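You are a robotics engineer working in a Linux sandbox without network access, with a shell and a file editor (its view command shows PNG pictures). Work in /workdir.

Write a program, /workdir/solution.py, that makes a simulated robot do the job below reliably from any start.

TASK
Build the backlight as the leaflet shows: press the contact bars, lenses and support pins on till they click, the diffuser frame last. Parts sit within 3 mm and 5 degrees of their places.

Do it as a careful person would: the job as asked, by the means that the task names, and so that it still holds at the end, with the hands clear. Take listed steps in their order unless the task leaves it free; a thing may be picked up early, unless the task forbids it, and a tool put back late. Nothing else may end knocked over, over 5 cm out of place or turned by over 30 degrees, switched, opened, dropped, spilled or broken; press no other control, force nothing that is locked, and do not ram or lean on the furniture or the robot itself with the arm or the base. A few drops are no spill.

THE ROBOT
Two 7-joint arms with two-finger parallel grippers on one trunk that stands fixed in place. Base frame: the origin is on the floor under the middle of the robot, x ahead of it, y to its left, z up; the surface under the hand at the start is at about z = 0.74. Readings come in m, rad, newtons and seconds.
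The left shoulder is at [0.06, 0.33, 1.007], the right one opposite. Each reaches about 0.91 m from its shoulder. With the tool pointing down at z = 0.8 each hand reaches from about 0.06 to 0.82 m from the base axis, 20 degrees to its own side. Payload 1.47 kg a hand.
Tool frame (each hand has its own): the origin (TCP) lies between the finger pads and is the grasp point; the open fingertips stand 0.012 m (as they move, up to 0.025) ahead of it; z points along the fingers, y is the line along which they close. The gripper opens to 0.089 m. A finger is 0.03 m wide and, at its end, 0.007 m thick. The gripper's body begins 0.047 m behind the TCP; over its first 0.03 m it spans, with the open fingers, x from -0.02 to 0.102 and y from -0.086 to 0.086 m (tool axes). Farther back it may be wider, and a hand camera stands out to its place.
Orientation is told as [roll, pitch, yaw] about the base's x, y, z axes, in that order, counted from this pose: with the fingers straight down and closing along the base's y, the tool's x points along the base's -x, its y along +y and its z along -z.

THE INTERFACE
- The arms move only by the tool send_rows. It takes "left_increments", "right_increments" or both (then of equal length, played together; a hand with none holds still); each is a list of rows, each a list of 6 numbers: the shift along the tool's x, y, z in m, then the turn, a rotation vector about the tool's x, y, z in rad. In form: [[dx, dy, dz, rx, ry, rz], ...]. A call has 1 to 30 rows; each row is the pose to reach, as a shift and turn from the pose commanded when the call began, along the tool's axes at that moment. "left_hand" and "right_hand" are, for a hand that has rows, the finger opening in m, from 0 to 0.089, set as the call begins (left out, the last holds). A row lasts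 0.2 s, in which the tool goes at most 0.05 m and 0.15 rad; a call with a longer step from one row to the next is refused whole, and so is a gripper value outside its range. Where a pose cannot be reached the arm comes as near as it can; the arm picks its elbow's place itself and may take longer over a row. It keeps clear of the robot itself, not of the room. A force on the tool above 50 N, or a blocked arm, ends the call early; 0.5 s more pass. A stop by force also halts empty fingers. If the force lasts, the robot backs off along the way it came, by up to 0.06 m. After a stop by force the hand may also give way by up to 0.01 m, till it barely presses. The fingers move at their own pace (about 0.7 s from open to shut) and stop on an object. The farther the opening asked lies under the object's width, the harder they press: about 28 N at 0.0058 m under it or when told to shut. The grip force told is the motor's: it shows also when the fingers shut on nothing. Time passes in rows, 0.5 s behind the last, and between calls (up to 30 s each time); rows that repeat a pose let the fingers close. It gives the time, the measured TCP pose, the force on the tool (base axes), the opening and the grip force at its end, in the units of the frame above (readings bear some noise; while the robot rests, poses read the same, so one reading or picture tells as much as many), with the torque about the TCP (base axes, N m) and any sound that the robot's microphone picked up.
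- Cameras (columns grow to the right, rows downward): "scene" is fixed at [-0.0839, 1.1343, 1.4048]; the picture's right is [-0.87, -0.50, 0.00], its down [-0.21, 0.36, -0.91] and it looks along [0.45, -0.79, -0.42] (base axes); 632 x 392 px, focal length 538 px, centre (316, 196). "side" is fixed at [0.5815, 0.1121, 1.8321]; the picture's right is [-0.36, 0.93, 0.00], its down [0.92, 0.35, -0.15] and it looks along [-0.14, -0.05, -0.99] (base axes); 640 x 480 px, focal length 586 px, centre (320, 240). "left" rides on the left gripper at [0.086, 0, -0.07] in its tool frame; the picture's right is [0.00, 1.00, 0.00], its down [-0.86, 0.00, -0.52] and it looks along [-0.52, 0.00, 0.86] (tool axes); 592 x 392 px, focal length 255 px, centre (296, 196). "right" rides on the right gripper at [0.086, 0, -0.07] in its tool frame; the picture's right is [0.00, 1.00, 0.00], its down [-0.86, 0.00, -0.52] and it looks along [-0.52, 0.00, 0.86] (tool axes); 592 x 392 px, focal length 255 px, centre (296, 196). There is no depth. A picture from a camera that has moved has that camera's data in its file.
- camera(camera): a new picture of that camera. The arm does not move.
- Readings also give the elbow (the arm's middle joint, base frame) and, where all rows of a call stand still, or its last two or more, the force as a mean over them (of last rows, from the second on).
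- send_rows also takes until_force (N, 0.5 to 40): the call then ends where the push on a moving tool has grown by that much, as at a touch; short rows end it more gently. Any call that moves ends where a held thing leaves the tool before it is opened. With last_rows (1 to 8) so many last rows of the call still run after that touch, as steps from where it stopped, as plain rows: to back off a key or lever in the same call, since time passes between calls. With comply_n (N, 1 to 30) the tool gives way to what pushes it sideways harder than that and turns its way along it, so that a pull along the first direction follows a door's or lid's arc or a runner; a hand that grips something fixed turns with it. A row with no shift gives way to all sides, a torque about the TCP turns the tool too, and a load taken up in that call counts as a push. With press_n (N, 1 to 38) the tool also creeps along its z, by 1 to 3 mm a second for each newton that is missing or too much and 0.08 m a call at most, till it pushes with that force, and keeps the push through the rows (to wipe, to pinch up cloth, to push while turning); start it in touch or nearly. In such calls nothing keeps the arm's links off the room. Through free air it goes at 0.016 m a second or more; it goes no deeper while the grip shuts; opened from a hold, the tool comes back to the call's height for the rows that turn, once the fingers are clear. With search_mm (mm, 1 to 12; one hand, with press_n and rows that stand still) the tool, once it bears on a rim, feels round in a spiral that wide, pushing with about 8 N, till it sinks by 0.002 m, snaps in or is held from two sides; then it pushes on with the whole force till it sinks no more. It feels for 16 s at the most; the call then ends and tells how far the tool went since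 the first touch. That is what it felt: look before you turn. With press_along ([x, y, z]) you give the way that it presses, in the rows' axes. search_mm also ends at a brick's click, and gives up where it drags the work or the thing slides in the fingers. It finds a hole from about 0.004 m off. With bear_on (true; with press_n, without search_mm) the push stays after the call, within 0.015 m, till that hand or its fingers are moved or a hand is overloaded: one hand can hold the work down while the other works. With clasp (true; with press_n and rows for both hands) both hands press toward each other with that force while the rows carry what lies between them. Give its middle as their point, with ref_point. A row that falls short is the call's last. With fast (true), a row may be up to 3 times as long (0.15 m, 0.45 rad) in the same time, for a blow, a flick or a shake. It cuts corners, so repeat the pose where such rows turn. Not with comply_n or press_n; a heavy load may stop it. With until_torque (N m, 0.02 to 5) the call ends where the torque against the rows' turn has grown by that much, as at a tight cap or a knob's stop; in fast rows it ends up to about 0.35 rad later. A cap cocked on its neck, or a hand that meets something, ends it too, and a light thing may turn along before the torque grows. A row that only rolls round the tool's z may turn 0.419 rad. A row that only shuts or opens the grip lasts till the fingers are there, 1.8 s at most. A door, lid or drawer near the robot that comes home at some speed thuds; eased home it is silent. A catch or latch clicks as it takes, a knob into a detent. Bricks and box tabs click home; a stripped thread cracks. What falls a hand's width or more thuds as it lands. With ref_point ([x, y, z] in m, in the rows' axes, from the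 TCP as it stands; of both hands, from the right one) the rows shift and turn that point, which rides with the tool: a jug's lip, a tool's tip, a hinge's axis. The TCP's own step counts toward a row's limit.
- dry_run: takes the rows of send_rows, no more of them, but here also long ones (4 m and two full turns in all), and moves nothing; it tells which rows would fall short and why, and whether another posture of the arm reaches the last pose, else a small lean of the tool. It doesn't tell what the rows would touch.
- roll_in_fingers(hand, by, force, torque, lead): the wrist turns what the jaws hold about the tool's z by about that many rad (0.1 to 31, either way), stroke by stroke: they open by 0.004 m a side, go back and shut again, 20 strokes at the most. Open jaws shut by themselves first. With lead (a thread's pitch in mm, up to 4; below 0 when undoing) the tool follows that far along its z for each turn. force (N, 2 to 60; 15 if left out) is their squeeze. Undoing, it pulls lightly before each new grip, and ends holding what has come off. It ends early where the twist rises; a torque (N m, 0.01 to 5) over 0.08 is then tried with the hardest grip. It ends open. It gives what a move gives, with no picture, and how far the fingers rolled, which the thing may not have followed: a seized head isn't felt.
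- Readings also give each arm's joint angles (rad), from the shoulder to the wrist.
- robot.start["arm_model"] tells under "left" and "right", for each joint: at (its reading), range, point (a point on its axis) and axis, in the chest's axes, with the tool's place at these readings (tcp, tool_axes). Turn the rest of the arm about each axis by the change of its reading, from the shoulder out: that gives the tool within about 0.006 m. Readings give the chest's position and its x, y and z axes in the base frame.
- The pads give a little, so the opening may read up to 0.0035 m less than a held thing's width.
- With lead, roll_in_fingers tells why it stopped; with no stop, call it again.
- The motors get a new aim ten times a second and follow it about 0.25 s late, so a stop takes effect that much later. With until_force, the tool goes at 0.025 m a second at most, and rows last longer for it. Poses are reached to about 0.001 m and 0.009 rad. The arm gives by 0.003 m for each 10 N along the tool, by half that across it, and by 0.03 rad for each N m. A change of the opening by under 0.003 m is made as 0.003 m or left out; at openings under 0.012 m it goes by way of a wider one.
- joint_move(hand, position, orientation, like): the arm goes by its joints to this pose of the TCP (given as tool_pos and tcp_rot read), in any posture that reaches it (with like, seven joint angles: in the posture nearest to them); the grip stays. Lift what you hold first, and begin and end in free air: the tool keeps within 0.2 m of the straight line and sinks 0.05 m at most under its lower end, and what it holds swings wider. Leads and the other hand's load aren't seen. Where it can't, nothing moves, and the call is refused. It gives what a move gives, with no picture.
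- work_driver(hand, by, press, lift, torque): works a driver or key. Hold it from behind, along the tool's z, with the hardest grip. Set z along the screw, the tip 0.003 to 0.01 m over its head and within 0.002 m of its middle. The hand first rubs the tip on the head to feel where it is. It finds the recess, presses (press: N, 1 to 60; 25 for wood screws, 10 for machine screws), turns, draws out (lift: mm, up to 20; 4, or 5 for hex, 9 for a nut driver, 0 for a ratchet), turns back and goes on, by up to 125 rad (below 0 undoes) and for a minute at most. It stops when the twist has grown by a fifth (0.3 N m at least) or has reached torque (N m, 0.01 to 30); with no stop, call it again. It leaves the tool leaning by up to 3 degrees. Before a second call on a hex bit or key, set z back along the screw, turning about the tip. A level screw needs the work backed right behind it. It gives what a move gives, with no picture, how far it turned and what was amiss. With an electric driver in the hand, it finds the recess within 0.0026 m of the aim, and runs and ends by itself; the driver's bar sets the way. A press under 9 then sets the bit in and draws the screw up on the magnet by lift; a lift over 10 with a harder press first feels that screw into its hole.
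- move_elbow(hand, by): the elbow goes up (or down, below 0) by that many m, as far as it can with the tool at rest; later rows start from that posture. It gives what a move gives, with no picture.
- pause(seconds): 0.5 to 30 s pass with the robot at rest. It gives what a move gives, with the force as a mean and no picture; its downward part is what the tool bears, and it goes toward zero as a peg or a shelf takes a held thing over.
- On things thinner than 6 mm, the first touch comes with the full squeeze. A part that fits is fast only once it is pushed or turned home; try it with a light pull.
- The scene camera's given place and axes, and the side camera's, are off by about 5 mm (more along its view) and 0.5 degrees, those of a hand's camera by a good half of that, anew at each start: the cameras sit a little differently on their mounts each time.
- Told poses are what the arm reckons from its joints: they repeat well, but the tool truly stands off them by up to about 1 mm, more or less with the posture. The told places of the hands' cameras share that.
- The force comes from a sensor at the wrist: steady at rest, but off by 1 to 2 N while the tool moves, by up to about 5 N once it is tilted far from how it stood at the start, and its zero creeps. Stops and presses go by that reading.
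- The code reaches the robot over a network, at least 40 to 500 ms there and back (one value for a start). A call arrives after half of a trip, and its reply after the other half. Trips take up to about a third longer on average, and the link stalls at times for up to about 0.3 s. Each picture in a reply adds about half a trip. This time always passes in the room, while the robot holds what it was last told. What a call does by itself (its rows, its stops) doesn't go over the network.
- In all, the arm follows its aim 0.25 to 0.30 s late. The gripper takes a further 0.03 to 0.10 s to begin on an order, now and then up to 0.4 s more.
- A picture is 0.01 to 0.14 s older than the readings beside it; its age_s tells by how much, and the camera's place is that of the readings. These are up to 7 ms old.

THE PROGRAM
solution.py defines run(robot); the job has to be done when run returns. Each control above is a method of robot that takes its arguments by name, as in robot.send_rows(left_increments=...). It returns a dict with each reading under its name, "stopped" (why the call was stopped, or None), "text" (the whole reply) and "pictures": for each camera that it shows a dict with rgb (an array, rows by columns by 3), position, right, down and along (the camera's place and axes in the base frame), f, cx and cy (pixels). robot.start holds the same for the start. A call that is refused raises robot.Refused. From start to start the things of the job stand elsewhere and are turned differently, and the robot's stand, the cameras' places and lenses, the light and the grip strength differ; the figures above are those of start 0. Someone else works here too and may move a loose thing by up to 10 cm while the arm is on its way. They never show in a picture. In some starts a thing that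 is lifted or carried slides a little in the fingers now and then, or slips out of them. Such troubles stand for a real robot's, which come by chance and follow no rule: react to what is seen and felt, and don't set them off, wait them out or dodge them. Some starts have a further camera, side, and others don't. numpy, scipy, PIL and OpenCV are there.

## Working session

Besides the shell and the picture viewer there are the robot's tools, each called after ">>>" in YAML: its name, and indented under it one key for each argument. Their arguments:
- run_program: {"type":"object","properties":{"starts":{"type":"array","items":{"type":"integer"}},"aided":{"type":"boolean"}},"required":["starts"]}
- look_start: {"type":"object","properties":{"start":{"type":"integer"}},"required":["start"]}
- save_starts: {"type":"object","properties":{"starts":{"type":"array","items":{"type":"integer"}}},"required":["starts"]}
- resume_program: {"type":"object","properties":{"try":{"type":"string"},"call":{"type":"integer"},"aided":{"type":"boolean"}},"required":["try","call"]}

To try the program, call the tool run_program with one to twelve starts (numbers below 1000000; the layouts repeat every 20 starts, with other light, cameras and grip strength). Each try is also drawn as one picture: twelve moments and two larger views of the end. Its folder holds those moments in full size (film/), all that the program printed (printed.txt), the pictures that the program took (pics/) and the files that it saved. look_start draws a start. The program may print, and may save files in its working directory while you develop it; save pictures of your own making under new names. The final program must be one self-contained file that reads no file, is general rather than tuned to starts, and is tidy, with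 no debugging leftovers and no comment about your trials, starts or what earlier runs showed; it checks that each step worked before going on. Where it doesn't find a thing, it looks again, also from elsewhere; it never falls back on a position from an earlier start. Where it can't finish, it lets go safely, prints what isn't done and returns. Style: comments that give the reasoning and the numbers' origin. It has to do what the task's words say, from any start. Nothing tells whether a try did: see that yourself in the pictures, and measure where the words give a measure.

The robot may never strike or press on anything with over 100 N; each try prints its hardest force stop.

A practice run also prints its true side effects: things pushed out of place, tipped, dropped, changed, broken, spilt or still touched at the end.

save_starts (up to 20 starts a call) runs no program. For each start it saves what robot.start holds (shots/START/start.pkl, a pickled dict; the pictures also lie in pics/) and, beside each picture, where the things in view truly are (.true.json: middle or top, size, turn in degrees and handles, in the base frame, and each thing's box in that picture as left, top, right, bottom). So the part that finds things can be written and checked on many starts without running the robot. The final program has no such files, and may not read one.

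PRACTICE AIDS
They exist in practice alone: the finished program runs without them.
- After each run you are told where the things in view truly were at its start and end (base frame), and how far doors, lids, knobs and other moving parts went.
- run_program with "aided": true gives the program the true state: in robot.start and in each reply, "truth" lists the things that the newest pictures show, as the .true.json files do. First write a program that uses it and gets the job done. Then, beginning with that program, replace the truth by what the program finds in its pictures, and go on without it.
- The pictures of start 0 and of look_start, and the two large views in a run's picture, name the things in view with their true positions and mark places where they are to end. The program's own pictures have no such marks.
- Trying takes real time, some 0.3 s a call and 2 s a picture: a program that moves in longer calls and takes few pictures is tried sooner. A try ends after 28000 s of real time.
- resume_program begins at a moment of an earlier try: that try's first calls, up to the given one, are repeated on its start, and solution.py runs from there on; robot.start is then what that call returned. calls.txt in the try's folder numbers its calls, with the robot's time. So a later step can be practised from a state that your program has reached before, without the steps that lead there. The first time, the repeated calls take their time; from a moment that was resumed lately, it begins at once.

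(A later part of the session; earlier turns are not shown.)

>>> run_program:
  starts: [109,112,117,105,115,119,103,114]
  aided: true

```text
start 109: the program ran to its end; ended at 1058 s after 575 calls; force stops 0; side effects: none; picture: runs/020_start109/film.png
truly, at the start (base frame, m): led strip middle [0.406, 0.005, 0.761], turned -90.0 degrees; led strip middle [0.454, 0.005, 0.761], turned -90.0 degrees; led lens middle [0.573, -0.195, 0.754], turned -90.0 degrees; led lens middle [0.573, -0.25, 0.754], turned -90.0 degrees; led lens middle [0.573, -0.305, 0.754], turned -90.0 degrees; led lens middle [0.715, -0.103, 0.744], turned 176.0 degrees; led lens middle [0.66, -0.253, 0.754], turned -11.0 degrees; led lens middle [0.628, -0.305, 0.754], turned -90.0 degrees; support pin middle [0.503, -0.21, 0.759], turned -90.0 degrees; contact bar middle [0.424, 0.399, 0.755], turned -100.0 degrees; support pin middle [0.399, -0.283, 0.757], turned -152.0 degrees; contact bar middle [0.43, 0.255, 0.755], turned -90.0 degrees; diffuser frame middle [0.583, 0.293, 0.761], turned -90.0 degrees; backlight pan middle [0.573, 0.005, 0.764], turned -90.0 degrees; backlight work board middle [0.528, 0.025, 0.766], turned -90.0 degrees
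truly, at the end (base frame, m): led strip middle [0.539, 0.005, 0.762], turned -90.0 degrees; led strip middle [0.605, 0.005, 0.762], turned -90.0 degrees; led lens middle [0.605, 0.053, 0.766], turned -75.0 degrees; led lens middle [0.605, -0.043, 0.766], turned -75.0 degrees; led lens middle [0.539, -0.043, 0.766], turned -60.0 degrees; led lens middle [0.605, 0.005, 0.766], turned -82.0 degrees; led lens middle [0.539, 0.005, 0.766], turned 4.0 degrees; led lens middle [0.538, 0.053, 0.766], turned -50.0 degrees; support pin middle [0.572, 0.029, 0.769], turned -91.0 degrees; contact bar middle [0.572, -0.078, 0.767], turned -90.0 degrees; support pin middle [0.572, -0.019, 0.769], turned 74.0 degrees; contact bar middle [0.572, 0.088, 0.767], turned -90.0 degrees; diffuser frame middle [0.572, 0.005, 0.781], turned -90.0 degrees
[286 p50 526s] Setback: the right arm was stopped in row 9 (right hand): the held thing left the tool; the com
[572 p94 1049s] The backlight is built.

start 112: the program ran to its end; ended at 1217 s after 665 calls; force stops 0; side effects: none; picture: runs/020_start112/film.png
truly, at the start (base frame, m): led strip middle [0.356, -0.045, 0.761], turned -90.0 degrees; led strip middle [0.404, -0.045, 0.761], turned -90.0 degrees; led lens middle [0.523, -0.245, 0.754], turned -90.0 degrees; led lens middle [0.523, -0.3, 0.754], turned -90.0 degrees; led lens middle [0.615, -0.35, 0.754], turned -28.0 degrees; led lens middle [0.451, -0.205, 0.754], turned -86.0 degrees; led lens middle [0.607, -0.451, 0.744], turned -29.0 degrees; led lens middle [0.578, -0.355, 0.754], turned -90.0 degrees; support pin middle [0.453, -0.26, 0.759], turned -90.0 degrees; contact bar middle [0.38, 0.275, 0.755], turned -90.0 degrees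; support pin middle [0.648, -0.276, 0.747], turned -101.0 degrees; contact bar middle [0.38, 0.205, 0.755], turned -90.0 degrees; diffuser frame middle [0.533, 0.243, 0.761], turned -90.0 degrees; backlight work board middle [0.478, -0.025, 0.766], turned -90.0 degrees; backlight pan middle [0.523, -0.045, 0.764], turned -90.0 degrees; backlight leaflet middle [0.789, 0.043, 0.873], turned -93.0 degrees
truly, at the end (base frame, m): led strip middle [0.489, -0.045, 0.762], turned -90.0 degrees; led strip middle [0.555, -0.045, 0.762], turned -90.0 degrees; led lens middle [0.555, -0.045, 0.766], turned -75.0 degrees; led lens middle [0.555, -0.093, 0.766], turned -75.0 degrees; led lens middle [0.489, -0.045, 0.766], turned -13.0 degrees; led lens middle [0.555, 0.003, 0.766], turned -72.0 degrees; led lens middle [0.489, -0.093, 0.766], turned -163.0 degrees; led lens middle [0.489, 0.003, 0.766], turned -60.0 degrees; support pin middle [0.522, -0.02, 0.769], turned -90.0 degrees; contact bar middle [0.522, 0.039, 0.767], turned -90.0 degrees; support pin middle [0.522, -0.068, 0.769], turned -120.0 degrees; diffuser frame middle [0.522, -0.044, 0.781], turned -90.0 degrees
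[369 p63 674s] Setback: the right arm was stopped in row 4 (right hand): the held thing left the tool; the com
[400 p69 731s] Setback: the right arm was stopped in row 4 (right hand): the held thing left the tool; the com
[623 p105 1139s] Setback: something lies on the diffuser frame's seat.
[662 p110 1211s] The backlight is built.

start 117: the program ran to its end; ended at 677 s after 426 calls; force stops 0; side effects: none; picture: runs/020_start117/film.png
truly, at the start (base frame, m): led strip middle [0.306, -0.095, 0.761], turned -90.0 degrees; led strip middle [0.354, -0.095, 0.761], turned -90.0 degrees; led lens middle [0.473, -0.295, 0.754], turned -90.0 degrees; led lens middle [0.473, -0.35, 0.754], turned -90.0 degrees; led lens middle [0.571, -0.481, 0.749], turned -157.0 degrees; led lens middle [0.574, -0.214, 0.754], turned 141.0 degrees; led lens middle [0.55, -0.341, 0.754], turned -115.0 degrees; led lens middle [0.528, -0.405, 0.754], turned -90.0 degrees; support pin middle [0.403, -0.31, 0.759], turned -90.0 degrees; contact bar middle [0.33, 0.225, 0.755], turned -90.0 degrees; support pin middle [0.325, -0.336, 0.757], turned -117.0 degrees; contact bar middle [0.33, 0.155, 0.755], turned -90.0 degrees; diffuser frame middle [0.483, 0.193, 0.761], turned -90.0 degrees; backlight work board middle [0.428, -0.075, 0.766], turned -90.0 degrees; backlight pan middle [0.473, -0.095, 0.764], turned -90.0 degrees
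truly, at the end (base frame, m): led strip middle [0.439, -0.096, 0.762], turned -90.0 degrees; led strip middle [0.505, -0.096, 0.762], turned -90.0 degrees; led lens middle [0.505, -0.048, 0.766], turned -60.0 degrees; led lens middle [0.439, -0.048, 0.766], turned -60.0 degrees; led lens middle [0.571, -0.48, 0.749], turned -158.0 degrees; led lens middle [0.505, -0.096, 0.766], turned 156.0 degrees; led lens middle [0.439, -0.096, 0.766], turned -85.0 degrees; led lens middle [0.505, -0.144, 0.766], turned -60.0 degrees; support pin middle [0.403, -0.31, 0.759], turned -90.0 degrees; contact bar middle [0.472, -0.178, 0.767], turned -90.0 degrees; support pin middle [0.326, -0.337, 0.757], turned -29.0 degrees; contact bar middle [0.472, -0.012, 0.767], turned -90.0 degrees; diffuser frame middle [0.483, 0.193, 0.761], turned -90.0 degrees; backlight pan middle [0.472, -0.095, 0.764], turned -90.0 degrees; backlight work board middle [0.428, -0.075, 0.766], turned -90.0 degrees
[172 p32 273s] Setback: the lens is no longer where it was.
[351 p63 543s] Setback: no grip fits the lens where it lies.
[359 p65 558s] Setback: no grip fits the lens where it lies.
[367 p67 572s] Setback: no grip fits the lens where it lies.
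[375 p69 586s] Setback: no grip fits the lens where it lies.
[383 p71 600s] Setback: no grip fits the lens where it lies.
[391 p73 614s] Setback: no grip fits the lens where it lies.
[399 p75 628s] Setback: no grip fits the lens where it lies.
[407 p77 642s] Setback: no grip fits the lens where it lies.
[415 p79 656s] Setback: no grip fits the lens where it lies.
[423 p81 670s] Setback: no grip fits the lens where it lies.
[423 p81 670s] Not done: the lens can't be fitted.

start 105: the program ran to its end; ended at 720 s after 445 calls; force stops 0; side effects: none; picture: runs/020_start105/film.png
truly, at the start (base frame, m): led strip middle [0.306, -0.145, 0.761], turned -90.0 degrees; led strip middle [0.354, -0.145, 0.761], turned -90.0 degrees; led lens middle [0.473, -0.345, 0.754], turned -90.0 degrees; led lens middle [0.473, -0.4, 0.754], turned -90.0 degrees; led lens middle [0.303, -0.382, 0.754], turned -163.0 degrees; led lens middle [0.43, -0.322, 0.754], turned -108.0 degrees; led lens middle [0.528, -0.455, 0.754], turned -90.0 degrees; support pin middle [0.403, -0.36, 0.759], turned -90.0 degrees; contact bar middle [0.33, 0.175, 0.755], turned -90.0 degrees; support pin middle [0.563, -0.388, 0.757], turned -124.0 degrees; contact bar middle [0.33, 0.105, 0.755], turned -90.0 degrees; diffuser frame middle [0.483, 0.143, 0.761], turned -90.0 degrees; backlight work board middle [0.428, -0.125, 0.766], turned -90.0 degrees; backlight pan middle [0.473, -0.145, 0.764], turned -90.0 degrees; backlight leaflet middle [0.726, -0.155, 0.873], turned -94.0 degrees
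truly, at the end (base frame, m): led strip middle [0.439, -0.145, 0.762], turned -90.0 degrees; led strip middle [0.506, -0.145, 0.762], turned -90.0 degrees; led lens middle [0.505, -0.097, 0.766], turned -60.0 degrees; led lens middle [0.506, -0.145, 0.766], turned -60.0 degrees; led lens middle [0.439, -0.145, 0.766], turned -118.0 degrees; led lens middle [0.506, -0.193, 0.766], turned -94.0 degrees; led lens middle [0.439, -0.193, 0.766], turned 64.0 degrees; led lens middle [0.439, -0.097, 0.766], turned -27.0 degrees; support pin middle [0.472, -0.121, 0.769], turned -35.0 degrees; contact bar middle [0.472, -0.228, 0.767], turned -90.0 degrees; support pin middle [0.564, -0.388, 0.757], turned -34.0 degrees; contact bar middle [0.472, -0.062, 0.767], turned -90.0 degrees; diffuser frame middle [0.483, 0.143, 0.761], turned -90.0 degrees; backlight pan middle [0.472, -0.145, 0.764], turned -90.0 degrees; backlight work board middle [0.428, -0.125, 0.766], turned -90.0 degrees
[370 p69 591s] Setback: no grip fits the support pin where it lies.
[378 p71 604s] Setback: no grip fits the support pin where it lies.
[386 p73 617s] Setback: no grip fits the support pin where it lies.
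[394 p75 630s] Setback: no grip fits the support pin where it lies.
[402 p77 644s] Setback: no grip fits the support pin where it lies.
[410 p79 657s] Setback: no grip fits the support pin where it lies.
[418 p81 670s] Setback: no grip fits the support pin where it lies.
[426 p83 684s] Setback: no grip fits the support pin where it lies.
[434 p85 697s] Setback: no grip fits the support pin where it lies.
[442 p87 710s] Setback: no grip fits the support pin where it lies.
[442 p87 710s] Not done: the support pin can't be fitted.

start 115: the program ran to its end; ended at 741 s after 390 calls; force stops 0; side effects: none; picture: runs/020_start115/film.png
truly, at the start (base frame, m): led strip middle [0.256, -0.045, 0.761], turned -90.0 degrees; led strip middle [0.304, -0.045, 0.761], turned -90.0 degrees; led lens middle [0.423, -0.245, 0.754], turned -90.0 degrees; led lens middle [0.423, -0.3, 0.754], turned -90.0 degrees; led lens middle [0.291, -0.345, 0.754], turned 10.0 degrees; led lens middle [0.558, -0.166, 0.744], turned 73.0 degrees; led lens middle [0.519, -0.384, 0.754], turned 91.0 degrees; led lens middle [0.478, -0.355, 0.754], turned -90.0 degrees; support pin middle [0.353, -0.26, 0.759], turned -90.0 degrees; contact bar middle [0.28, 0.275, 0.755], turned -90.0 degrees; support pin middle [0.517, -0.299, 0.757], turned 93.0 degrees; contact bar middle [0.28, 0.205, 0.755], turned -90.0 degrees; diffuser frame middle [0.433, 0.243, 0.761], turned -90.0 degrees; backlight pan middle [0.423, -0.045, 0.764], turned -90.0 degrees; backlight work board middle [0.378, -0.025, 0.766], turned -90.0 degrees; backlight leaflet middle [0.684, 0.052, 0.873], turned -89.0 degrees
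truly, at the end (base frame, m): led strip middle [0.39, -0.042, 0.766], turned -90.0 degrees; led strip middle [0.455, -0.042, 0.766], turned -90.0 degrees; led lens middle [0.423, -0.245, 0.754], turned -90.0 degrees; led lens middle [0.423, -0.3, 0.754], turned -90.0 degrees; led lens middle [0.291, -0.345, 0.754], turned 10.0 degrees; led lens middle [0.558, -0.166, 0.744], turned 73.0 degrees; led lens middle [0.519, -0.384, 0.754], turned 91.0 degrees; led lens middle [0.478, -0.355, 0.754], turned -90.0 degrees; support pin middle [0.353, -0.26, 0.759], turned -90.0 degrees; contact bar middle [0.332, -0.438, 0.753], turned 0.0 degrees; support pin middle [0.52, -0.299, 0.757], turned -9.0 degrees; contact bar middle [0.33, 0.095, 0.758], turned -175.0 degrees; diffuser frame middle [0.433, 0.243, 0.761], turned -90.0 degrees
[123 p24 248s] Setback: the left arm was stopped in row 8 (left hand): the held thing left the tool; the comma
[219 p49 444s] Setback: the pan isn't where it was.
[239 p52 477s] Setback: the pan isn't where it was.
[258 p55 512s] Setback: the pan isn't where it was.
[277 p58 546s] Setback: the pan isn't where it was.
[299 p61 585s] Setback: the pan isn't where it was.
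[322 p64 623s] Setback: the pan isn't where it was.
[341 p67 657s] Setback: the pan isn't where it was.
[364 p70 695s] Setback: the pan isn't where it was.
[387 p73 733s] Setback: the pan isn't where it was.
[387 p73 733s] Not done: the contact bar can't be fitted.

start 119: the program ran to its end; ended at 1450 s after 913 calls; force stops 0; side effects: none; picture: runs/020_start119/film.png
truly, at the start (base frame, m): led strip middle [0.256, 0.005, 0.761], turned -90.0 degrees; led strip middle [0.304, 0.005, 0.761], turned -90.0 degrees; led lens middle [0.423, -0.195, 0.754], turned -90.0 degrees; led lens middle [0.423, -0.25, 0.754], turned -90.0 degrees; led lens middle [0.516, -0.341, 0.754], turned -3.0 degrees; led lens middle [0.301, -0.176, 0.754], turned -100.0 degrees; led lens middle [0.505, -0.228, 0.754], turned 125.0 degrees; led lens middle [0.478, -0.305, 0.754], turned -90.0 degrees; support pin middle [0.353, -0.21, 0.759], turned -90.0 degrees; contact bar middle [0.288, 0.397, 0.755], turned 97.0 degrees; contact bar middle [0.28, 0.255, 0.755], turned -90.0 degrees; diffuser frame middle [0.433, 0.293, 0.761], turned -90.0 degrees; backlight pan middle [0.423, 0.005, 0.764], turned -90.0 degrees; backlight work board middle [0.378, 0.025, 0.766], turned -90.0 degrees; backlight leaflet middle [0.69, -0.024, 0.873], turned -89.0 degrees
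truly, at the end (base frame, m): led strip middle [0.389, 0.004, 0.762], turned -90.0 degrees; led strip middle [0.455, 0.004, 0.762], turned -90.0 degrees; led lens middle [0.455, 0.004, 0.766], turned -75.0 degrees; led lens middle [0.389, -0.044, 0.766], turned -60.0 degrees; led lens middle [0.389, 0.004, 0.766], turned 57.0 degrees; led lens middle [0.455, 0.052, 0.766], turned -84.0 degrees; led lens middle [0.455, -0.044, 0.766], turned 125.0 degrees; led lens middle [0.389, 0.052, 0.766], turned -30.0 degrees; support pin middle [0.422, 0.028, 0.769], turned -91.0 degrees; contact bar middle [0.422, -0.079, 0.767], turned 89.0 degrees; support pin middle [0.422, -0.02, 0.769], turned 111.0 degrees; contact bar middle [0.422, 0.087, 0.767], turned -90.0 degrees; diffuser frame middle [0.432, 0.217, 0.777], turned -90.0 degrees
[468 p77 734s] Setback: the left arm was stopped in row 7 (left hand): the held thing left the tool; the comma
[485 p82 756s] Setback: the diffuser frame is no longer where it was.
[505 p88 783s] Setback: the diffuser frame is no longer where it was.
[655 p132 1028s] Setback: the diffuser frame is no longer where it was.
[752 p161 1178s] Setback: the diffuser frame is no longer where it was.
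[911 p205 1444s] Not done: no diffuser frame is to be found.

start 103: the program ran to its end; ended at 864 s after 454 calls; force stops 0; side effects: none; picture: runs/020_start103/film.png
truly, at the start (base frame, m): led strip middle [0.306, -0.095, 0.761], turned -90.0 degrees; led strip middle [0.354, -0.095, 0.761], turned -90.0 degrees; led lens middle [0.473, -0.295, 0.754], turned -90.0 degrees; led lens middle [0.473, -0.35, 0.754], turned -90.0 degrees; led lens middle [0.563, -0.351, 0.754], turned 89.0 degrees; led lens middle [0.317, -0.316, 0.754], turned 131.0 degrees; led lens middle [0.563, -0.469, 0.754], turned -27.0 degrees; led lens middle [0.528, -0.405, 0.754], turned -90.0 degrees; support pin middle [0.403, -0.31, 0.759], turned -90.0 degrees; contact bar middle [0.33, 0.225, 0.755], turned -90.0 degrees; support pin middle [0.434, -0.338, 0.757], turned 39.0 degrees; contact bar middle [0.33, 0.155, 0.755], turned -90.0 degrees; diffuser frame middle [0.483, 0.193, 0.761], turned -90.0 degrees; backlight work board middle [0.428, -0.075, 0.766], turned -90.0 degrees; backlight pan middle [0.473, -0.095, 0.764], turned -90.0 degrees; backlight leaflet middle [0.737, -0.059, 0.873], turned -84.0 degrees
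truly, at the end (base frame, m): led strip middle [0.439, -0.095, 0.762], turned -90.0 degrees; led strip middle [0.505, -0.095, 0.762], turned -90.0 degrees; led lens middle [0.505, -0.047, 0.766], turned -80.0 degrees; led lens middle [0.439, -0.143, 0.766], turned -60.0 degrees; led lens middle [0.505, -0.095, 0.766], turned 118.0 degrees; led lens middle [0.439, -0.095, 0.766], turned 33.0 degrees; led lens middle [0.505, -0.143, 0.766], turned -60.0 degrees; support pin middle [0.472, -0.071, 0.769], turned -37.0 degrees; contact bar middle [0.472, -0.178, 0.767], turned -90.0 degrees; support pin middle [0.472, -0.119, 0.769], turned -97.0 degrees; contact bar middle [0.472, -0.012, 0.767], turned -90.0 degrees; diffuser frame middle [0.472, -0.095, 0.781], turned -90.0 degrees; backlight pan middle [0.472, -0.095, 0.764], turned -90.0 degrees; backlight work board middle [0.428, -0.075, 0.766], turned -90.0 degrees
[365 p65 700s] Setback: the right arm was stopped in row 11 (right hand): the held thing left the tool; the co
[451 p79 858s] The backlight is built.

start 114: the program ran to its end; ended at 814 s after 440 calls; force stops 0; side effects: none; picture: runs/020_start114/film.png
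truly, at the start (base frame, m): led strip middle [0.306, -0.145, 0.761], turned -90.0 degrees; led strip middle [0.354, -0.145, 0.761], turned -90.0 degrees; led lens middle [0.473, -0.345, 0.754], turned -90.0 degrees; led lens middle [0.473, -0.4, 0.754], turned -90.0 degrees; led lens middle [0.601, -0.461, 0.744], turned -176.0 degrees; led lens middle [0.274, -0.306, 0.754], turned 57.0 degrees; led lens middle [0.324, -0.426, 0.754], turned 57.0 degrees; led lens middle [0.528, -0.455, 0.754], turned -90.0 degrees; support pin middle [0.403, -0.36, 0.759], turned -90.0 degrees; contact bar middle [0.33, 0.175, 0.755], turned -90.0 degrees; support pin middle [0.403, -0.43, 0.759], turned -90.0 degrees; contact bar middle [0.33, 0.105, 0.755], turned -90.0 degrees; diffuser frame middle [0.483, 0.143, 0.761], turned -90.0 degrees; backlight pan middle [0.473, -0.145, 0.764], turned -90.0 degrees; backlight work board middle [0.428, -0.125, 0.766], turned -90.0 degrees; backlight leaflet middle [0.741, -0.122, 0.873], turned -91.0 degrees
truly, at the end (base frame, m): led strip middle [0.439, -0.145, 0.762], turned -90.0 degrees; led strip middle [0.505, -0.145, 0.762], turned -90.0 degrees; led lens middle [0.505, -0.097, 0.766], turned -60.0 degrees; led lens middle [0.505, -0.145, 0.766], turned -60.0 degrees; led lens middle [0.439, -0.193, 0.766], turned -146.0 degrees; led lens middle [0.439, -0.097, 0.766], turned 72.0 degrees; led lens middle [0.505, -0.193, 0.766], turned 87.0 degrees; led lens middle [0.439, -0.145, 0.766], turned -45.0 degrees; support pin middle [0.472, -0.121, 0.769], turned -32.0 degrees; contact bar middle [0.472, -0.228, 0.767], turned -90.0 degrees; support pin middle [0.472, -0.169, 0.769], turned -31.0 degrees; contact bar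 middle [0.472, -0.062, 0.767], turned -90.0 degrees; diffuser frame middle [0.472, -0.145, 0.781], turned -90.0 degrees; backlight pan middle [0.472, -0.145, 0.764], turned -90.0 degrees; backlight work board middle [0.428, -0.125, 0.766], turned -90.0 degrees
[437 p76 808s] The backlight is built.
```

```bash
cd /workdir; cat dev/lg.sh; grep -v "^.\{0,22\}    " runs/020_start115/log.txt | cut -c1-220 | sed -n 1,60p
```

```text
#!/bin/bash
# lg.sh run pattern [width]
grep -E "$2" /workdir/runs/$1*/log.txt -h | cut -c1-${3:-200}
[17 p5 27s] calib right [0.87, -0.17, -0.65, -0.34, -0.09, 0.09] pan [423.0, -44.8, 749.9, 0.0, 0.0, 0.0]  TRUE pan err[0.0, 0.2, -0.1] t0 y-90.0
[31 p9 59s] calib left [0.66, 0.71, -3.43, -0.23, -0.24, -0.1] pan [422.9, -45.0, 749.6, 0.0, 0.0, -0.1]  TRUE pan err[-0.1, 0.0, -0.4] t0 y-90.0
[31 p9 59s] leaflet [164.7, 93.7, -3.4, 0.5, -55.7, 1.0] True
[34 p10 78s] confirm strip [303.9, -44.8, 760.2] t0 h-0.0 -> strip [303.6, -45.4, 761.0] t0 h-0.1 s0.71  TRUE strip err[-0.4, -0.4, 1.0] t0 y-90.0
[39 p10 88s]   plan right seat (0, 0, 0) open27 grip [304.0, -45.0, 782.0] yaw-90 lean0 release [456.0, -45.0, 781.0] yaw-90 lean0
[40 p11 88s]   refit True strip [303.8, -44.4, 760.9] t0 h-0.0  TRUE strip err[-0.2, 0.6, 0.9] t0 y-90.0
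[48 p11 102s]   picked [-0.3, 0.0, 21.1, 127.3, 127.3, 0.0] w 0.018
[50 p12 105s]   held s0.78 [-0.3, -0.0, 21.5, 127.2, 127.2, 0.2]  TRUE strip err[-0.5, 0.4, 0.8] t0 y-90.0 pan [422.8, -45.3, 749.9, 0.0, 0.0, -0.0]
[51 p12 106s]   lower from [455.9, -45.6, 775.3]
[56 p13 116s] shows True
[56 p13 116s] SEATED strip [455.8, -45.3, 761.3] t0 h-0.0  TRUE strip err[-0.2, -0.3, 0.3] t0 y-90.0
[60 p14 122s] confirm strip [255.8, -44.6, 761.0] t0 h-0.0 -> strip [255.9, -44.8, 761.2] t0 h0.0 s0.78  TRUE strip err[-0.1, 0.2, 1.2] t0 y-90.0
[63 p14 127s]   plan right seat (0, 0, 0) open27 grip [256.0, -45.0, 782.0] yaw-90 lean0 release [390.0, -45.0, 782.0] yaw-90 lean0
[64 p15 127s]   refit True strip [256.1, -44.2, 761.0] t0 h0.1  TRUE strip err[0.1, 0.8, 1.0] t0 y-90.0
[68 p15 136s]   picked [-0.1, -0.0, 21.3, 127.3, 127.3, 0.0] w 0.018
[70 p16 139s]   held s0.78 [-0.2, -0.0, 21.8, 127.2, 127.4, 0.0]  TRUE strip err[-0.4, 0.5, 0.5] t0 y-90.0 pan [423.0, -45.4, 750.1, 0.0, 0.0, -0.0]
[71 p16 141s]   lower from [389.8, -45.4, 775.6]
[76 p17 150s] shows True
[76 p17 150s] SEATED strip [390.1, -45.4, 760.9] t0 h-0.0  TRUE strip err[0.1, -0.4, -0.1] t0 y-90.0
[82 p18 160s] look_over True pin[353,-261] pin[555,-164] lens[423,-246] lens[493,147] lens[424,-304] bar[279,205] bar[279,276]
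[85 p19 165s] confirm bar [279.1, 275.8, 754.6] t0 h-90.2 -> bar [280.1, 274.8, 754.3] t0 h-90.2 s0.58  TRUE bar err[0.1, -0.2, -0.7] t0 y-90.0
[89 p19 174s]   plan left seat (0, 0, -12) open25 grip [285.0, 275.0, 779.0] yaw-180 lean-12 release [428.0, 38.0, 792.0] yaw-180 lean-12
[90 p20 174s]   refit True bar [279.2, 275.1, 754.5] t0 h-90.2  TRUE bar err[-0.8, 0.1, -0.5] t0 y-90.0
[95 p20 184s]   picked [1.4, 0.0, 30.6, -121.0, -121.0, 12.7] w 0.0159
[97 p21 188s]   held s0.67 [0.6, 0.0, 31.3, -121.1, -121.2, 12.4]  TRUE bar err[-1.8, -0.0, -1.3] t0 y-90.0 pan [423.0, -45.6, 750.1, 0.0, 0.0, -0.2]
[98 p21 190s]   lower from [423.4, 37.5, 775.5]
[108 p22 220s] shows True
[108 p22 220s] SEATED bar [422.3, 38.6, 767.6] t0 h89.9  TRUE bar err[0.3, -0.4, 0.6] t0 y-89.0
[112 p23 227s] confirm bar [279.9, 204.5, 754.8] t0 h89.7 -> bar [279.9, 205.0, 755.3] t0 h89.9 s0.81  TRUE bar err[-0.1, -0.0, 0.3] t0 y-90.0
[116 p23 235s]   plan left seat (0, 0, -6) open25 grip [282.0, 205.0, 778.0] yaw-180 lean-6 release [424.0, -127.0, 790.0] yaw-180 lean-6
[117 p24 235s]   refit True bar [279.9, 205.2, 755.3] t0 h90.0  TRUE bar err[-0.1, 0.2, 0.3] t0 y-90.0
[122 p24 245s]   picked [0.8, -0.0, 28.2, 124.2, -124.2, -6.5] w 0.0159
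[123 p24 248s] Setback: the left arm was stopped in row 8 (left hand): the held thing left the tool; the commanded pose is now the measured one.
[127 p25 253s] look_over True pin[353,-261] pin[555,-164] lens[423,-246] lens[493,147] lens[424,-304]
[130 p26 260s] look_over True pin[353,-261] pin[555,-164] lens[423,-246] lens[493,147] lens[424,-304] frame[433,243]
[135 p27 271s] look_over True pin[353,-261] pin[555,-164] lens[423,-246] lens[493,147] lens[424,-304] frame[433,243] pin[520,-304] lens[291,-345] lens[478,-355] lens[520,-384]
[138 p28 277s] look_over True pin[353,-261] pin[555,-164] lens[423,-246] lens[493,147] lens[424,-304] frame[433,243] pin[520,-304] lens[291,-345] lens[478,-355] lens[520,-384]
[141 p29 284s] look_over True pin[353,-261] pin[555,-164] lens[423,-246] lens[493,147] lens[424,-304] frame[433,243] pin[520,-304] lens[291,-345] lens[478,-355] lens[520,-384]
[146 p30 292s] look_over True pin[353,-261] pin[555,-164] lens[423,-246] lens[493,147] lens[424,-304] frame[433,243] pin[520,-304] lens[291,-345] lens[478,-355] lens[520,-384]
[151 p31 304s] look_over True pin[353,-261] pin[555,-164] lens[423,-246] lens[493,147] lens[424,-304] frame[433,243] pin[520,-304] lens[291,-345] lens[478,-355] lens[520,-384]
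[151 p31 304s] look_over False pin[353,-261] pin[555,-164] lens[423,-246] lens[493,147] lens[424,-304] frame[433,243] pin[520,-304] lens[291,-345] lens[478,-355] lens[520,-384]
[151 p31 304s] look_over False pin[353,-261] pin[555,-164] lens[423,-246] lens[493,147] lens[424,-304] frame[433,243] pin[520,-304] lens[291,-345] lens[478,-355] lens[520,-384]
[151 p31 304s] look_over False pin[353,-261] pin[555,-164] lens[423,-246] lens[493,147] lens[424,-304] frame[433,243] pin[520,-304] lens[291,-345] lens[478,-355] lens[520,-384]
[151 p31 304s] look_over False pin[353,-261] pin[555,-164] lens[423,-246] lens[493,147] lens[424,-304] frame[433,243] pin[520,-304] lens[291,-345] lens[478,-355] lens[520,-384]
[151 p31 304s] look_over False pin[353,-261] pin[555,-164] lens[423,-246] lens[493,147] lens[424,-304] frame[433,243] pin[520,-304] lens[291,-345] lens[478,-355] lens[520,-384]
[151 p31 304s] look_over False pin[353,-261] pin[555,-164] lens[423,-246] lens[493,147] lens[424,-304] frame[433,243] pin[520,-304] lens[291,-345] lens[478,-355] lens[520,-384]
[156 p32 317s] look_over True pin[353,-261] pin[555,-164] lens[423,-246] lens[493,147] lens[424,-304] frame[433,243] pin[520,-304] lens[291,-345] lens[478,-355] lens[520,-384]
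[156 p32 317s] look_over False pin[353,-261] pin[555,-164] lens[423,-246] lens[493,147] lens[424,-304] frame[433,243] pin[520,-304] lens[291,-345] lens[478,-355] lens[520,-384]
[159 p33 324s] confirm bar [530.3, -246.8, 755.5] t0 h0.9 -> None  TRUE bar err[108.3, -285.8, -11.5] t0 y-89.0
[159 p33 324s] look_over False pin[353,-261] lens[423,-246] lens[493,147] lens[424,-304] frame[433,243] pin[520,-304] lens[291,-345] lens[478,-355] lens[520,-384] lens[558,-166]
[163 p34 332s] look_over True pin[353,-261] lens[423,-246] lens[493,147] lens[424,-304] frame[433,243] pin[520,-304] lens[291,-345] lens[478,-355] lens[520,-384] lens[558,-166] pin[368,96]
[166 p35 339s] look_over True pin[353,-261] lens[423,-246] lens[493,147] lens[424,-304] pin[520,-304] lens[291,-345] lens[478,-355] lens[520,-384] lens[558,-166] pin[368,96] frame[433,243]
[169 p36 345s] look_over True pin[353,-261] lens[423,-246] lens[493,147] lens[424,-304] pin[520,-304] lens[291,-345] lens[478,-355] lens[520,-384] lens[558,-166] pin[368,96] frame[433,243]
[172 p37 351s] look_over True pin[353,-261] lens[423,-246] lens[493,147] lens[424,-304] pin[520,-304] lens[291,-345] lens[478,-355] lens[520,-384] lens[558,-166] pin[368,96] frame[433,243]
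[177 p38 362s] look_over True pin[353,-261] lens[423,-246] lens[493,147] lens[424,-304] pin[520,-304] lens[291,-345] lens[478,-355] lens[520,-384] lens[558,-166] pin[368,96] frame[433,243]
[180 p39 368s] look_over True pin[353,-261] lens[423,-246] lens[493,147] lens[424,-304] pin[520,-304] lens[291,-345] lens[478,-355] lens[520,-384] lens[558,-166] pin[368,96] frame[433,243]
[183 p40 375s] look_over True pin[353,-261] lens[423,-246] lens[493,147] lens[424,-304] pin[520,-304] lens[291,-345] lens[478,-355] lens[520,-384] lens[558,-166] pin[368,96] frame[433,243]
[188 p41 385s] look_over True pin[353,-261] lens[423,-246] lens[493,147] lens[424,-304] pin[520,-304] lens[291,-345] lens[478,-355] lens[520,-384] lens[558,-166] pin[368,96] frame[433,243]
[191 p42 390s] look_over True pin[353,-261] lens[423,-246] lens[493,147] lens[424,-304] pin[520,-304] lens[291,-345] lens[478,-355] lens[520,-384] lens[558,-166] pin[368,96] frame[433,243]
[196 p43 399s] look_over True pin[353,-261] lens[423,-246] lens[493,147] lens[424,-304] pin[520,-304] lens[291,-345] lens[478,-355] lens[520,-384] lens[558,-166] pin[368,96] frame[433,243]
```

View /workdir/runs/020_start115/film.png

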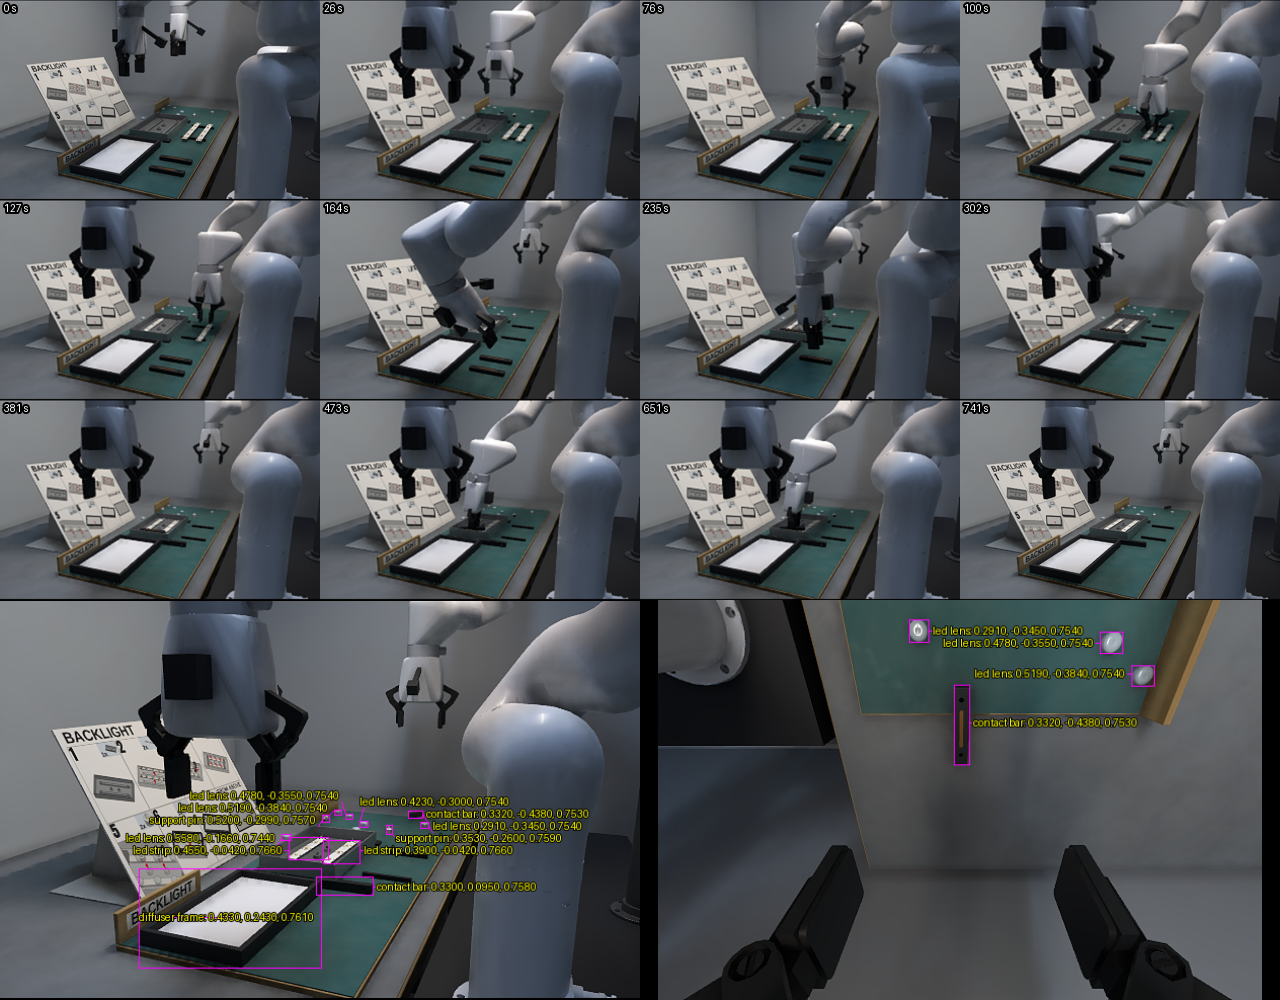

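```bash
cd /workdir; for r in 109 112 103 119; do echo == $r; grep -B4 -A9 "Setback: the .* arm was stopped" runs/020_start$r/log.txt | grep -v "look_over False" | cut -c1-190 | sed 's/look_over True.*/look_over/' ; done | head -90
```

```text
== 109
[280 p50 513s]   refit True lens [627.7, -304.5, 754.4] t0 h0.0  TRUE lens err[-0.3, 0.5, 0.4] t0 y-90.0
[282 p50 519s]     send_rows  touch [628.5, -304.4, 775.0] [0.3, 0.1, 0.4]
[285 p50 524s]   picked [-0.1, 0.0, 26.8, 127.3, -127.3, 0.0] w 0.018
[286 p50 526s]     send_rows  stopped in row 9 (right hand): the held thing left the tool; the commanded pose is now the measured one [568.7, -62.2, 830.8] [0.3, -0.3, 0.6]
[286 p50 526s] Setback: the right arm was stopped in row 9 (right hand): the held thing left the tool; the commanded pose is now the measured one.
[290 p51 534s] look_over
[297 p53 546s] confirm lens [469.3, -68.4, 758.9] t75 h175.2 -> None  TRUE lens err[-113.7, 57.6, 4.9] t0 y-65.0
[305 p55 562s] confirm pin [623.6, -98.7, 760.4] t90 h1.8 -> None  TRUE lens err[44.8, 27.4, 6.4] t0 y-65.0
[313 p57 578s] confirm lens [583.2, -125.8, 754.9] t0 h0.0 -> lens [583.5, -126.1, 754.5] t0 h0.0 s0.83  TRUE lens err[0.5, -0.1, 0.5] t0 y-65.0
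[321 p59 594s] confirm lens [583.5, -126.1, 754.5] t0 h0.0 -> lens [583.4, -125.9, 754.4] t0 h0.0 s0.80  TRUE lens err[0.4, 0.1, 0.4] t0 y-65.0
[325 p59 603s]   plan right seat (0, -7.5, 0) open27 grip [583.0, -133.0, 777.0] yaw-270 lean0 release [541.0, 46.0, 789.0] yaw-255 lean0
[326 p60 603s]   refit True lens [583.3, -126.1, 754.4] t0 h0.0  TRUE lens err[0.3, -0.1, 0.4] t0 y-65.0
[328 p60 608s]     send_rows  touch [583.9, -133.8, 775.0] [0.1, 0.0, 0.3]
[331 p60 613s]   picked [-7.6, 0.0, 26.6, 127.3, -127.3, 0.0] w 0.018
== 112
[363 p62 664s]   plan right seat (0, 0, 0) open27 grip [364.0, -6.0, 777.0] yaw-255 lean0 release [490.0, -93.0, 789.0] yaw90 lean0
[364 p63 664s]   refit True lens [364.6, -5.5, 755.2] t0 h0.0  TRUE lens err[0.6, -0.5, 1.2] t0 y-152.0
[366 p63 670s]     send_rows  touch [364.8, -5.6, 775.3] [-0.4, -0.4, -0.4]
[369 p63 674s]     send_rows  stopped in row 4 (right hand): the held thing left the tool; the commanded pose is now the measured one [364.6, -5.2, 816.2] [0.4, -0.2, -1.3]
[369 p63 674s] Setback: the right arm was stopped in row 4 (right hand): the held thing left the tool; the commanded pose is now the measured one.
[374 p64 682s] look_over
[381 p66 693s] confirm lens [364.0, -5.4, 754.8] t0 h0.0 -> lens [364.4, -5.2, 755.1] t0 h0.0 s0.71  TRUE lens err[0.4, -0.2, 1.1] t0 y-153.0
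[389 p68 708s] confirm lens [364.4, -5.2, 755.1] t0 h0.0 -> lens [364.3, -5.3, 755.2] t0 h0.0 s0.70  TRUE lens err[0.3, -0.3, 1.2] t0 y-153.0
[393 p68 718s]   plan right seat (0, 0, 0) open27 grip [364.0, -5.0, 777.0] yaw-90 lean0 release [490.0, -93.0, 789.0] yaw-105 lean0
[394 p69 718s]   refit True lens [364.5, -5.4, 755.2] t0 h0.0  TRUE lens err[0.5, -0.4, 1.2] t0 y-153.0
[396 p69 724s]     send_rows  touch [364.9, -5.2, 775.6] [-0.5, -0.3, -0.8]
[399 p69 729s]   picked [-0.1, -0.0, 25.7, 127.3, 127.2, 0.0] w 0.018
[400 p69 731s]     send_rows  stopped in row 4 (right hand): the held thing left the tool; the commanded pose is now the measured one [404.3, -33.6, 831.5] [-0.2, 0.0, -0.4]
[400 p69 731s] Setback: the right arm was stopped in row 4 (right hand): the held thing left the tool; the commanded pose is now the measured one.
[404 p70 736s] look_over
[411 p72 748s] confirm lens [364.6, -5.5, 754.8] t0 h0.0 -> lens [364.3, -5.5, 755.0] t0 h0.0 s0.75  TRUE lens err[0.3, -0.5, 1.0] t0 y-148.0
[419 p74 763s] confirm lens [364.3, -5.5, 755.0] t0 h0.0 -> lens [364.6, -5.4, 755.4] t0 h0.0 s0.77  TRUE lens err[0.6, -0.4, 1.4] t0 y-148.0
[423 p74 771s]   plan right seat (0, 0, 0) open27 grip [365.0, -5.0, 777.0] yaw-90 lean0 release [490.0, -93.0, 789.0] yaw-105 lean0
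[424 p75 771s]   refit True lens [364.1, -5.3, 755.3] t0 h0.0  TRUE lens err[0.1, -0.3, 1.3] t0 y-148.0
[426 p75 777s]     send_rows  touch [364.2, -5.3, 775.4] [0.0, -0.3, -0.5]
[429 p75 782s]   picked [0.5, 0.0, 25.5, 127.3, 127.2, 0.0] w 0.0177
[431 p76 785s]   held s0.58 [0.1, -0.1, 25.3, 127.3, 127.2, -0.0]  TRUE lens err[0.9, -0.3, 0.5] t0 y-163.0 pan [522.6, -45.4, 750.1, 0.0, 0.0, -0.0]
[436 p76 791s]   lower from [489.5, -93.5, 770.4]
== 103
[359 p65 686s]   refit True pin [431.9, -342.3, 757.6] t90 h39.4  TRUE pin err[0.2, -0.6, 0.6] t90 y-51.0
[361 p65 691s]     send_rows  touch [441.1, -335.6, 775.6] [-0.3, 0.2, 0.2]
[364 p65 697s]   picked [-15.7, 0.0, 18.8, 127.3, -0.0, 127.3] w 0.0136
[365 p65 700s]     send_rows  stopped in row 11 (right hand): the held thing left the tool; the commanded pose is now the measured one [337.7, -127.6, 831.7] [-0.2, 0.9, 0.1]
[365 p65 700s] Setback: the right arm was stopped in row 11 (right hand): the held thing left the tool; the commanded pose is now the measured one.
[369 p66 708s] look_over
[376 p68 720s] confirm pin [357.4, -183.8, 755.1] t0 h0.0 -> pin [357.4, -184.0, 755.1] t0 h0.0 s0.75  TRUE pin err[0.4, -0.0, 0.4] t0 y-95.0
[384 p70 736s] confirm pin [357.4, -184.0, 755.1] t0 h0.0 -> pin [357.3, -183.9, 755.0] t0 h0.0 s0.76  TRUE pin err[0.3, 0.1, 0.2] t0 y-95.0
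[388 p70 745s]   plan right seat (0, 0, 0) open23 grip [357.0, -184.0, 777.0] yaw-270 lean0 release [472.0, -118.0, 787.0] yaw-270 lean0
[389 p71 745s]   refit True pin [357.4, -183.8, 755.1] t0 h0.0  TRUE pin err[0.4, 0.2, 0.3] t0 y-95.0
[391 p71 751s]     send_rows  touch [357.6, -183.8, 775.6] [-0.4, 0.3, 0.9]
[394 p71 756s]   picked [0.1, -0.0, 26.2, 127.3, -127.3, 0.0] w 0.0139
[396 p72 759s]   held s0.76 [-0.6, -0.2, 26.3, -127.3, 127.3, -0.0]  TRUE pin err[1.0, 0.5, -0.3] t0 y-95.0 pan [472.3, -94.5, 750.3, 0.0, 0.0, 0.1]
[397 p72 761s]   lower from [472.7, -118.8, 771.5]
== 119
[461 p77 723s]   refit True frame [434.3, 296.4, 759.7] t0 h-0.1  TRUE frame err[1.3, 3.4, -1.3] t0 y-90.0
[464 p77 728s]     send_rows  touch [364.8, 296.0, 785.5] [-1.5, 0.5, -0.7]
[467 p77 732s]   picked [-0.4, -70.2, 36.7, 127.3, -127.3, 0.0] w 0.0079
[468 p77 734s]     send_rows  stopped in row 7 (left hand): the held thing left the tool; the commanded pose is now the measured one [357.7, 148.9, 857.0] [-1.2, -0.1, -0.9]
[468 p77 734s] Setback: the left arm was stopped in row 7 (left hand): the held thing left the tool; the commanded pose is now the measured one.
[472 p78 738s] look_over
[475 p79 742s] confirm frame [428.9, 219.7, 763.1] t0 h-1.8 -> frame [428.1, 216.7, 765.3] t0 h-2.3 s0.52  TRUE frame err[-3.9, -0.3, -11.7] t7 y-90.0
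[478 p80 745s] confirm frame [428.1, 216.7, 765.3] t0 h-2.3 -> frame [428.9, 215.8, 766.0] t0 h-2.0 s0.53  TRUE frame err[-3.1, -1.2, -11.0] t7 y-90.0
[484 p81 756s]   plan left seat (0, 0, 0) open17 grip [499.0, 213.0, 792.0] yaw-92 lean0 release [492.0, 5.0, 808.0] yaw-90 lean0
[485 p82 756s]   refit False frame [428.9, 215.8, 766.0] t0 h-2.0  TRUE frame err[-3.1, -1.2, -11.0] t7 y-90.0
[485 p82 756s] Setback: the diffuser frame is no longer where it was.
[489 p83 760s] look_over
[492 p84 765s] look_over
```

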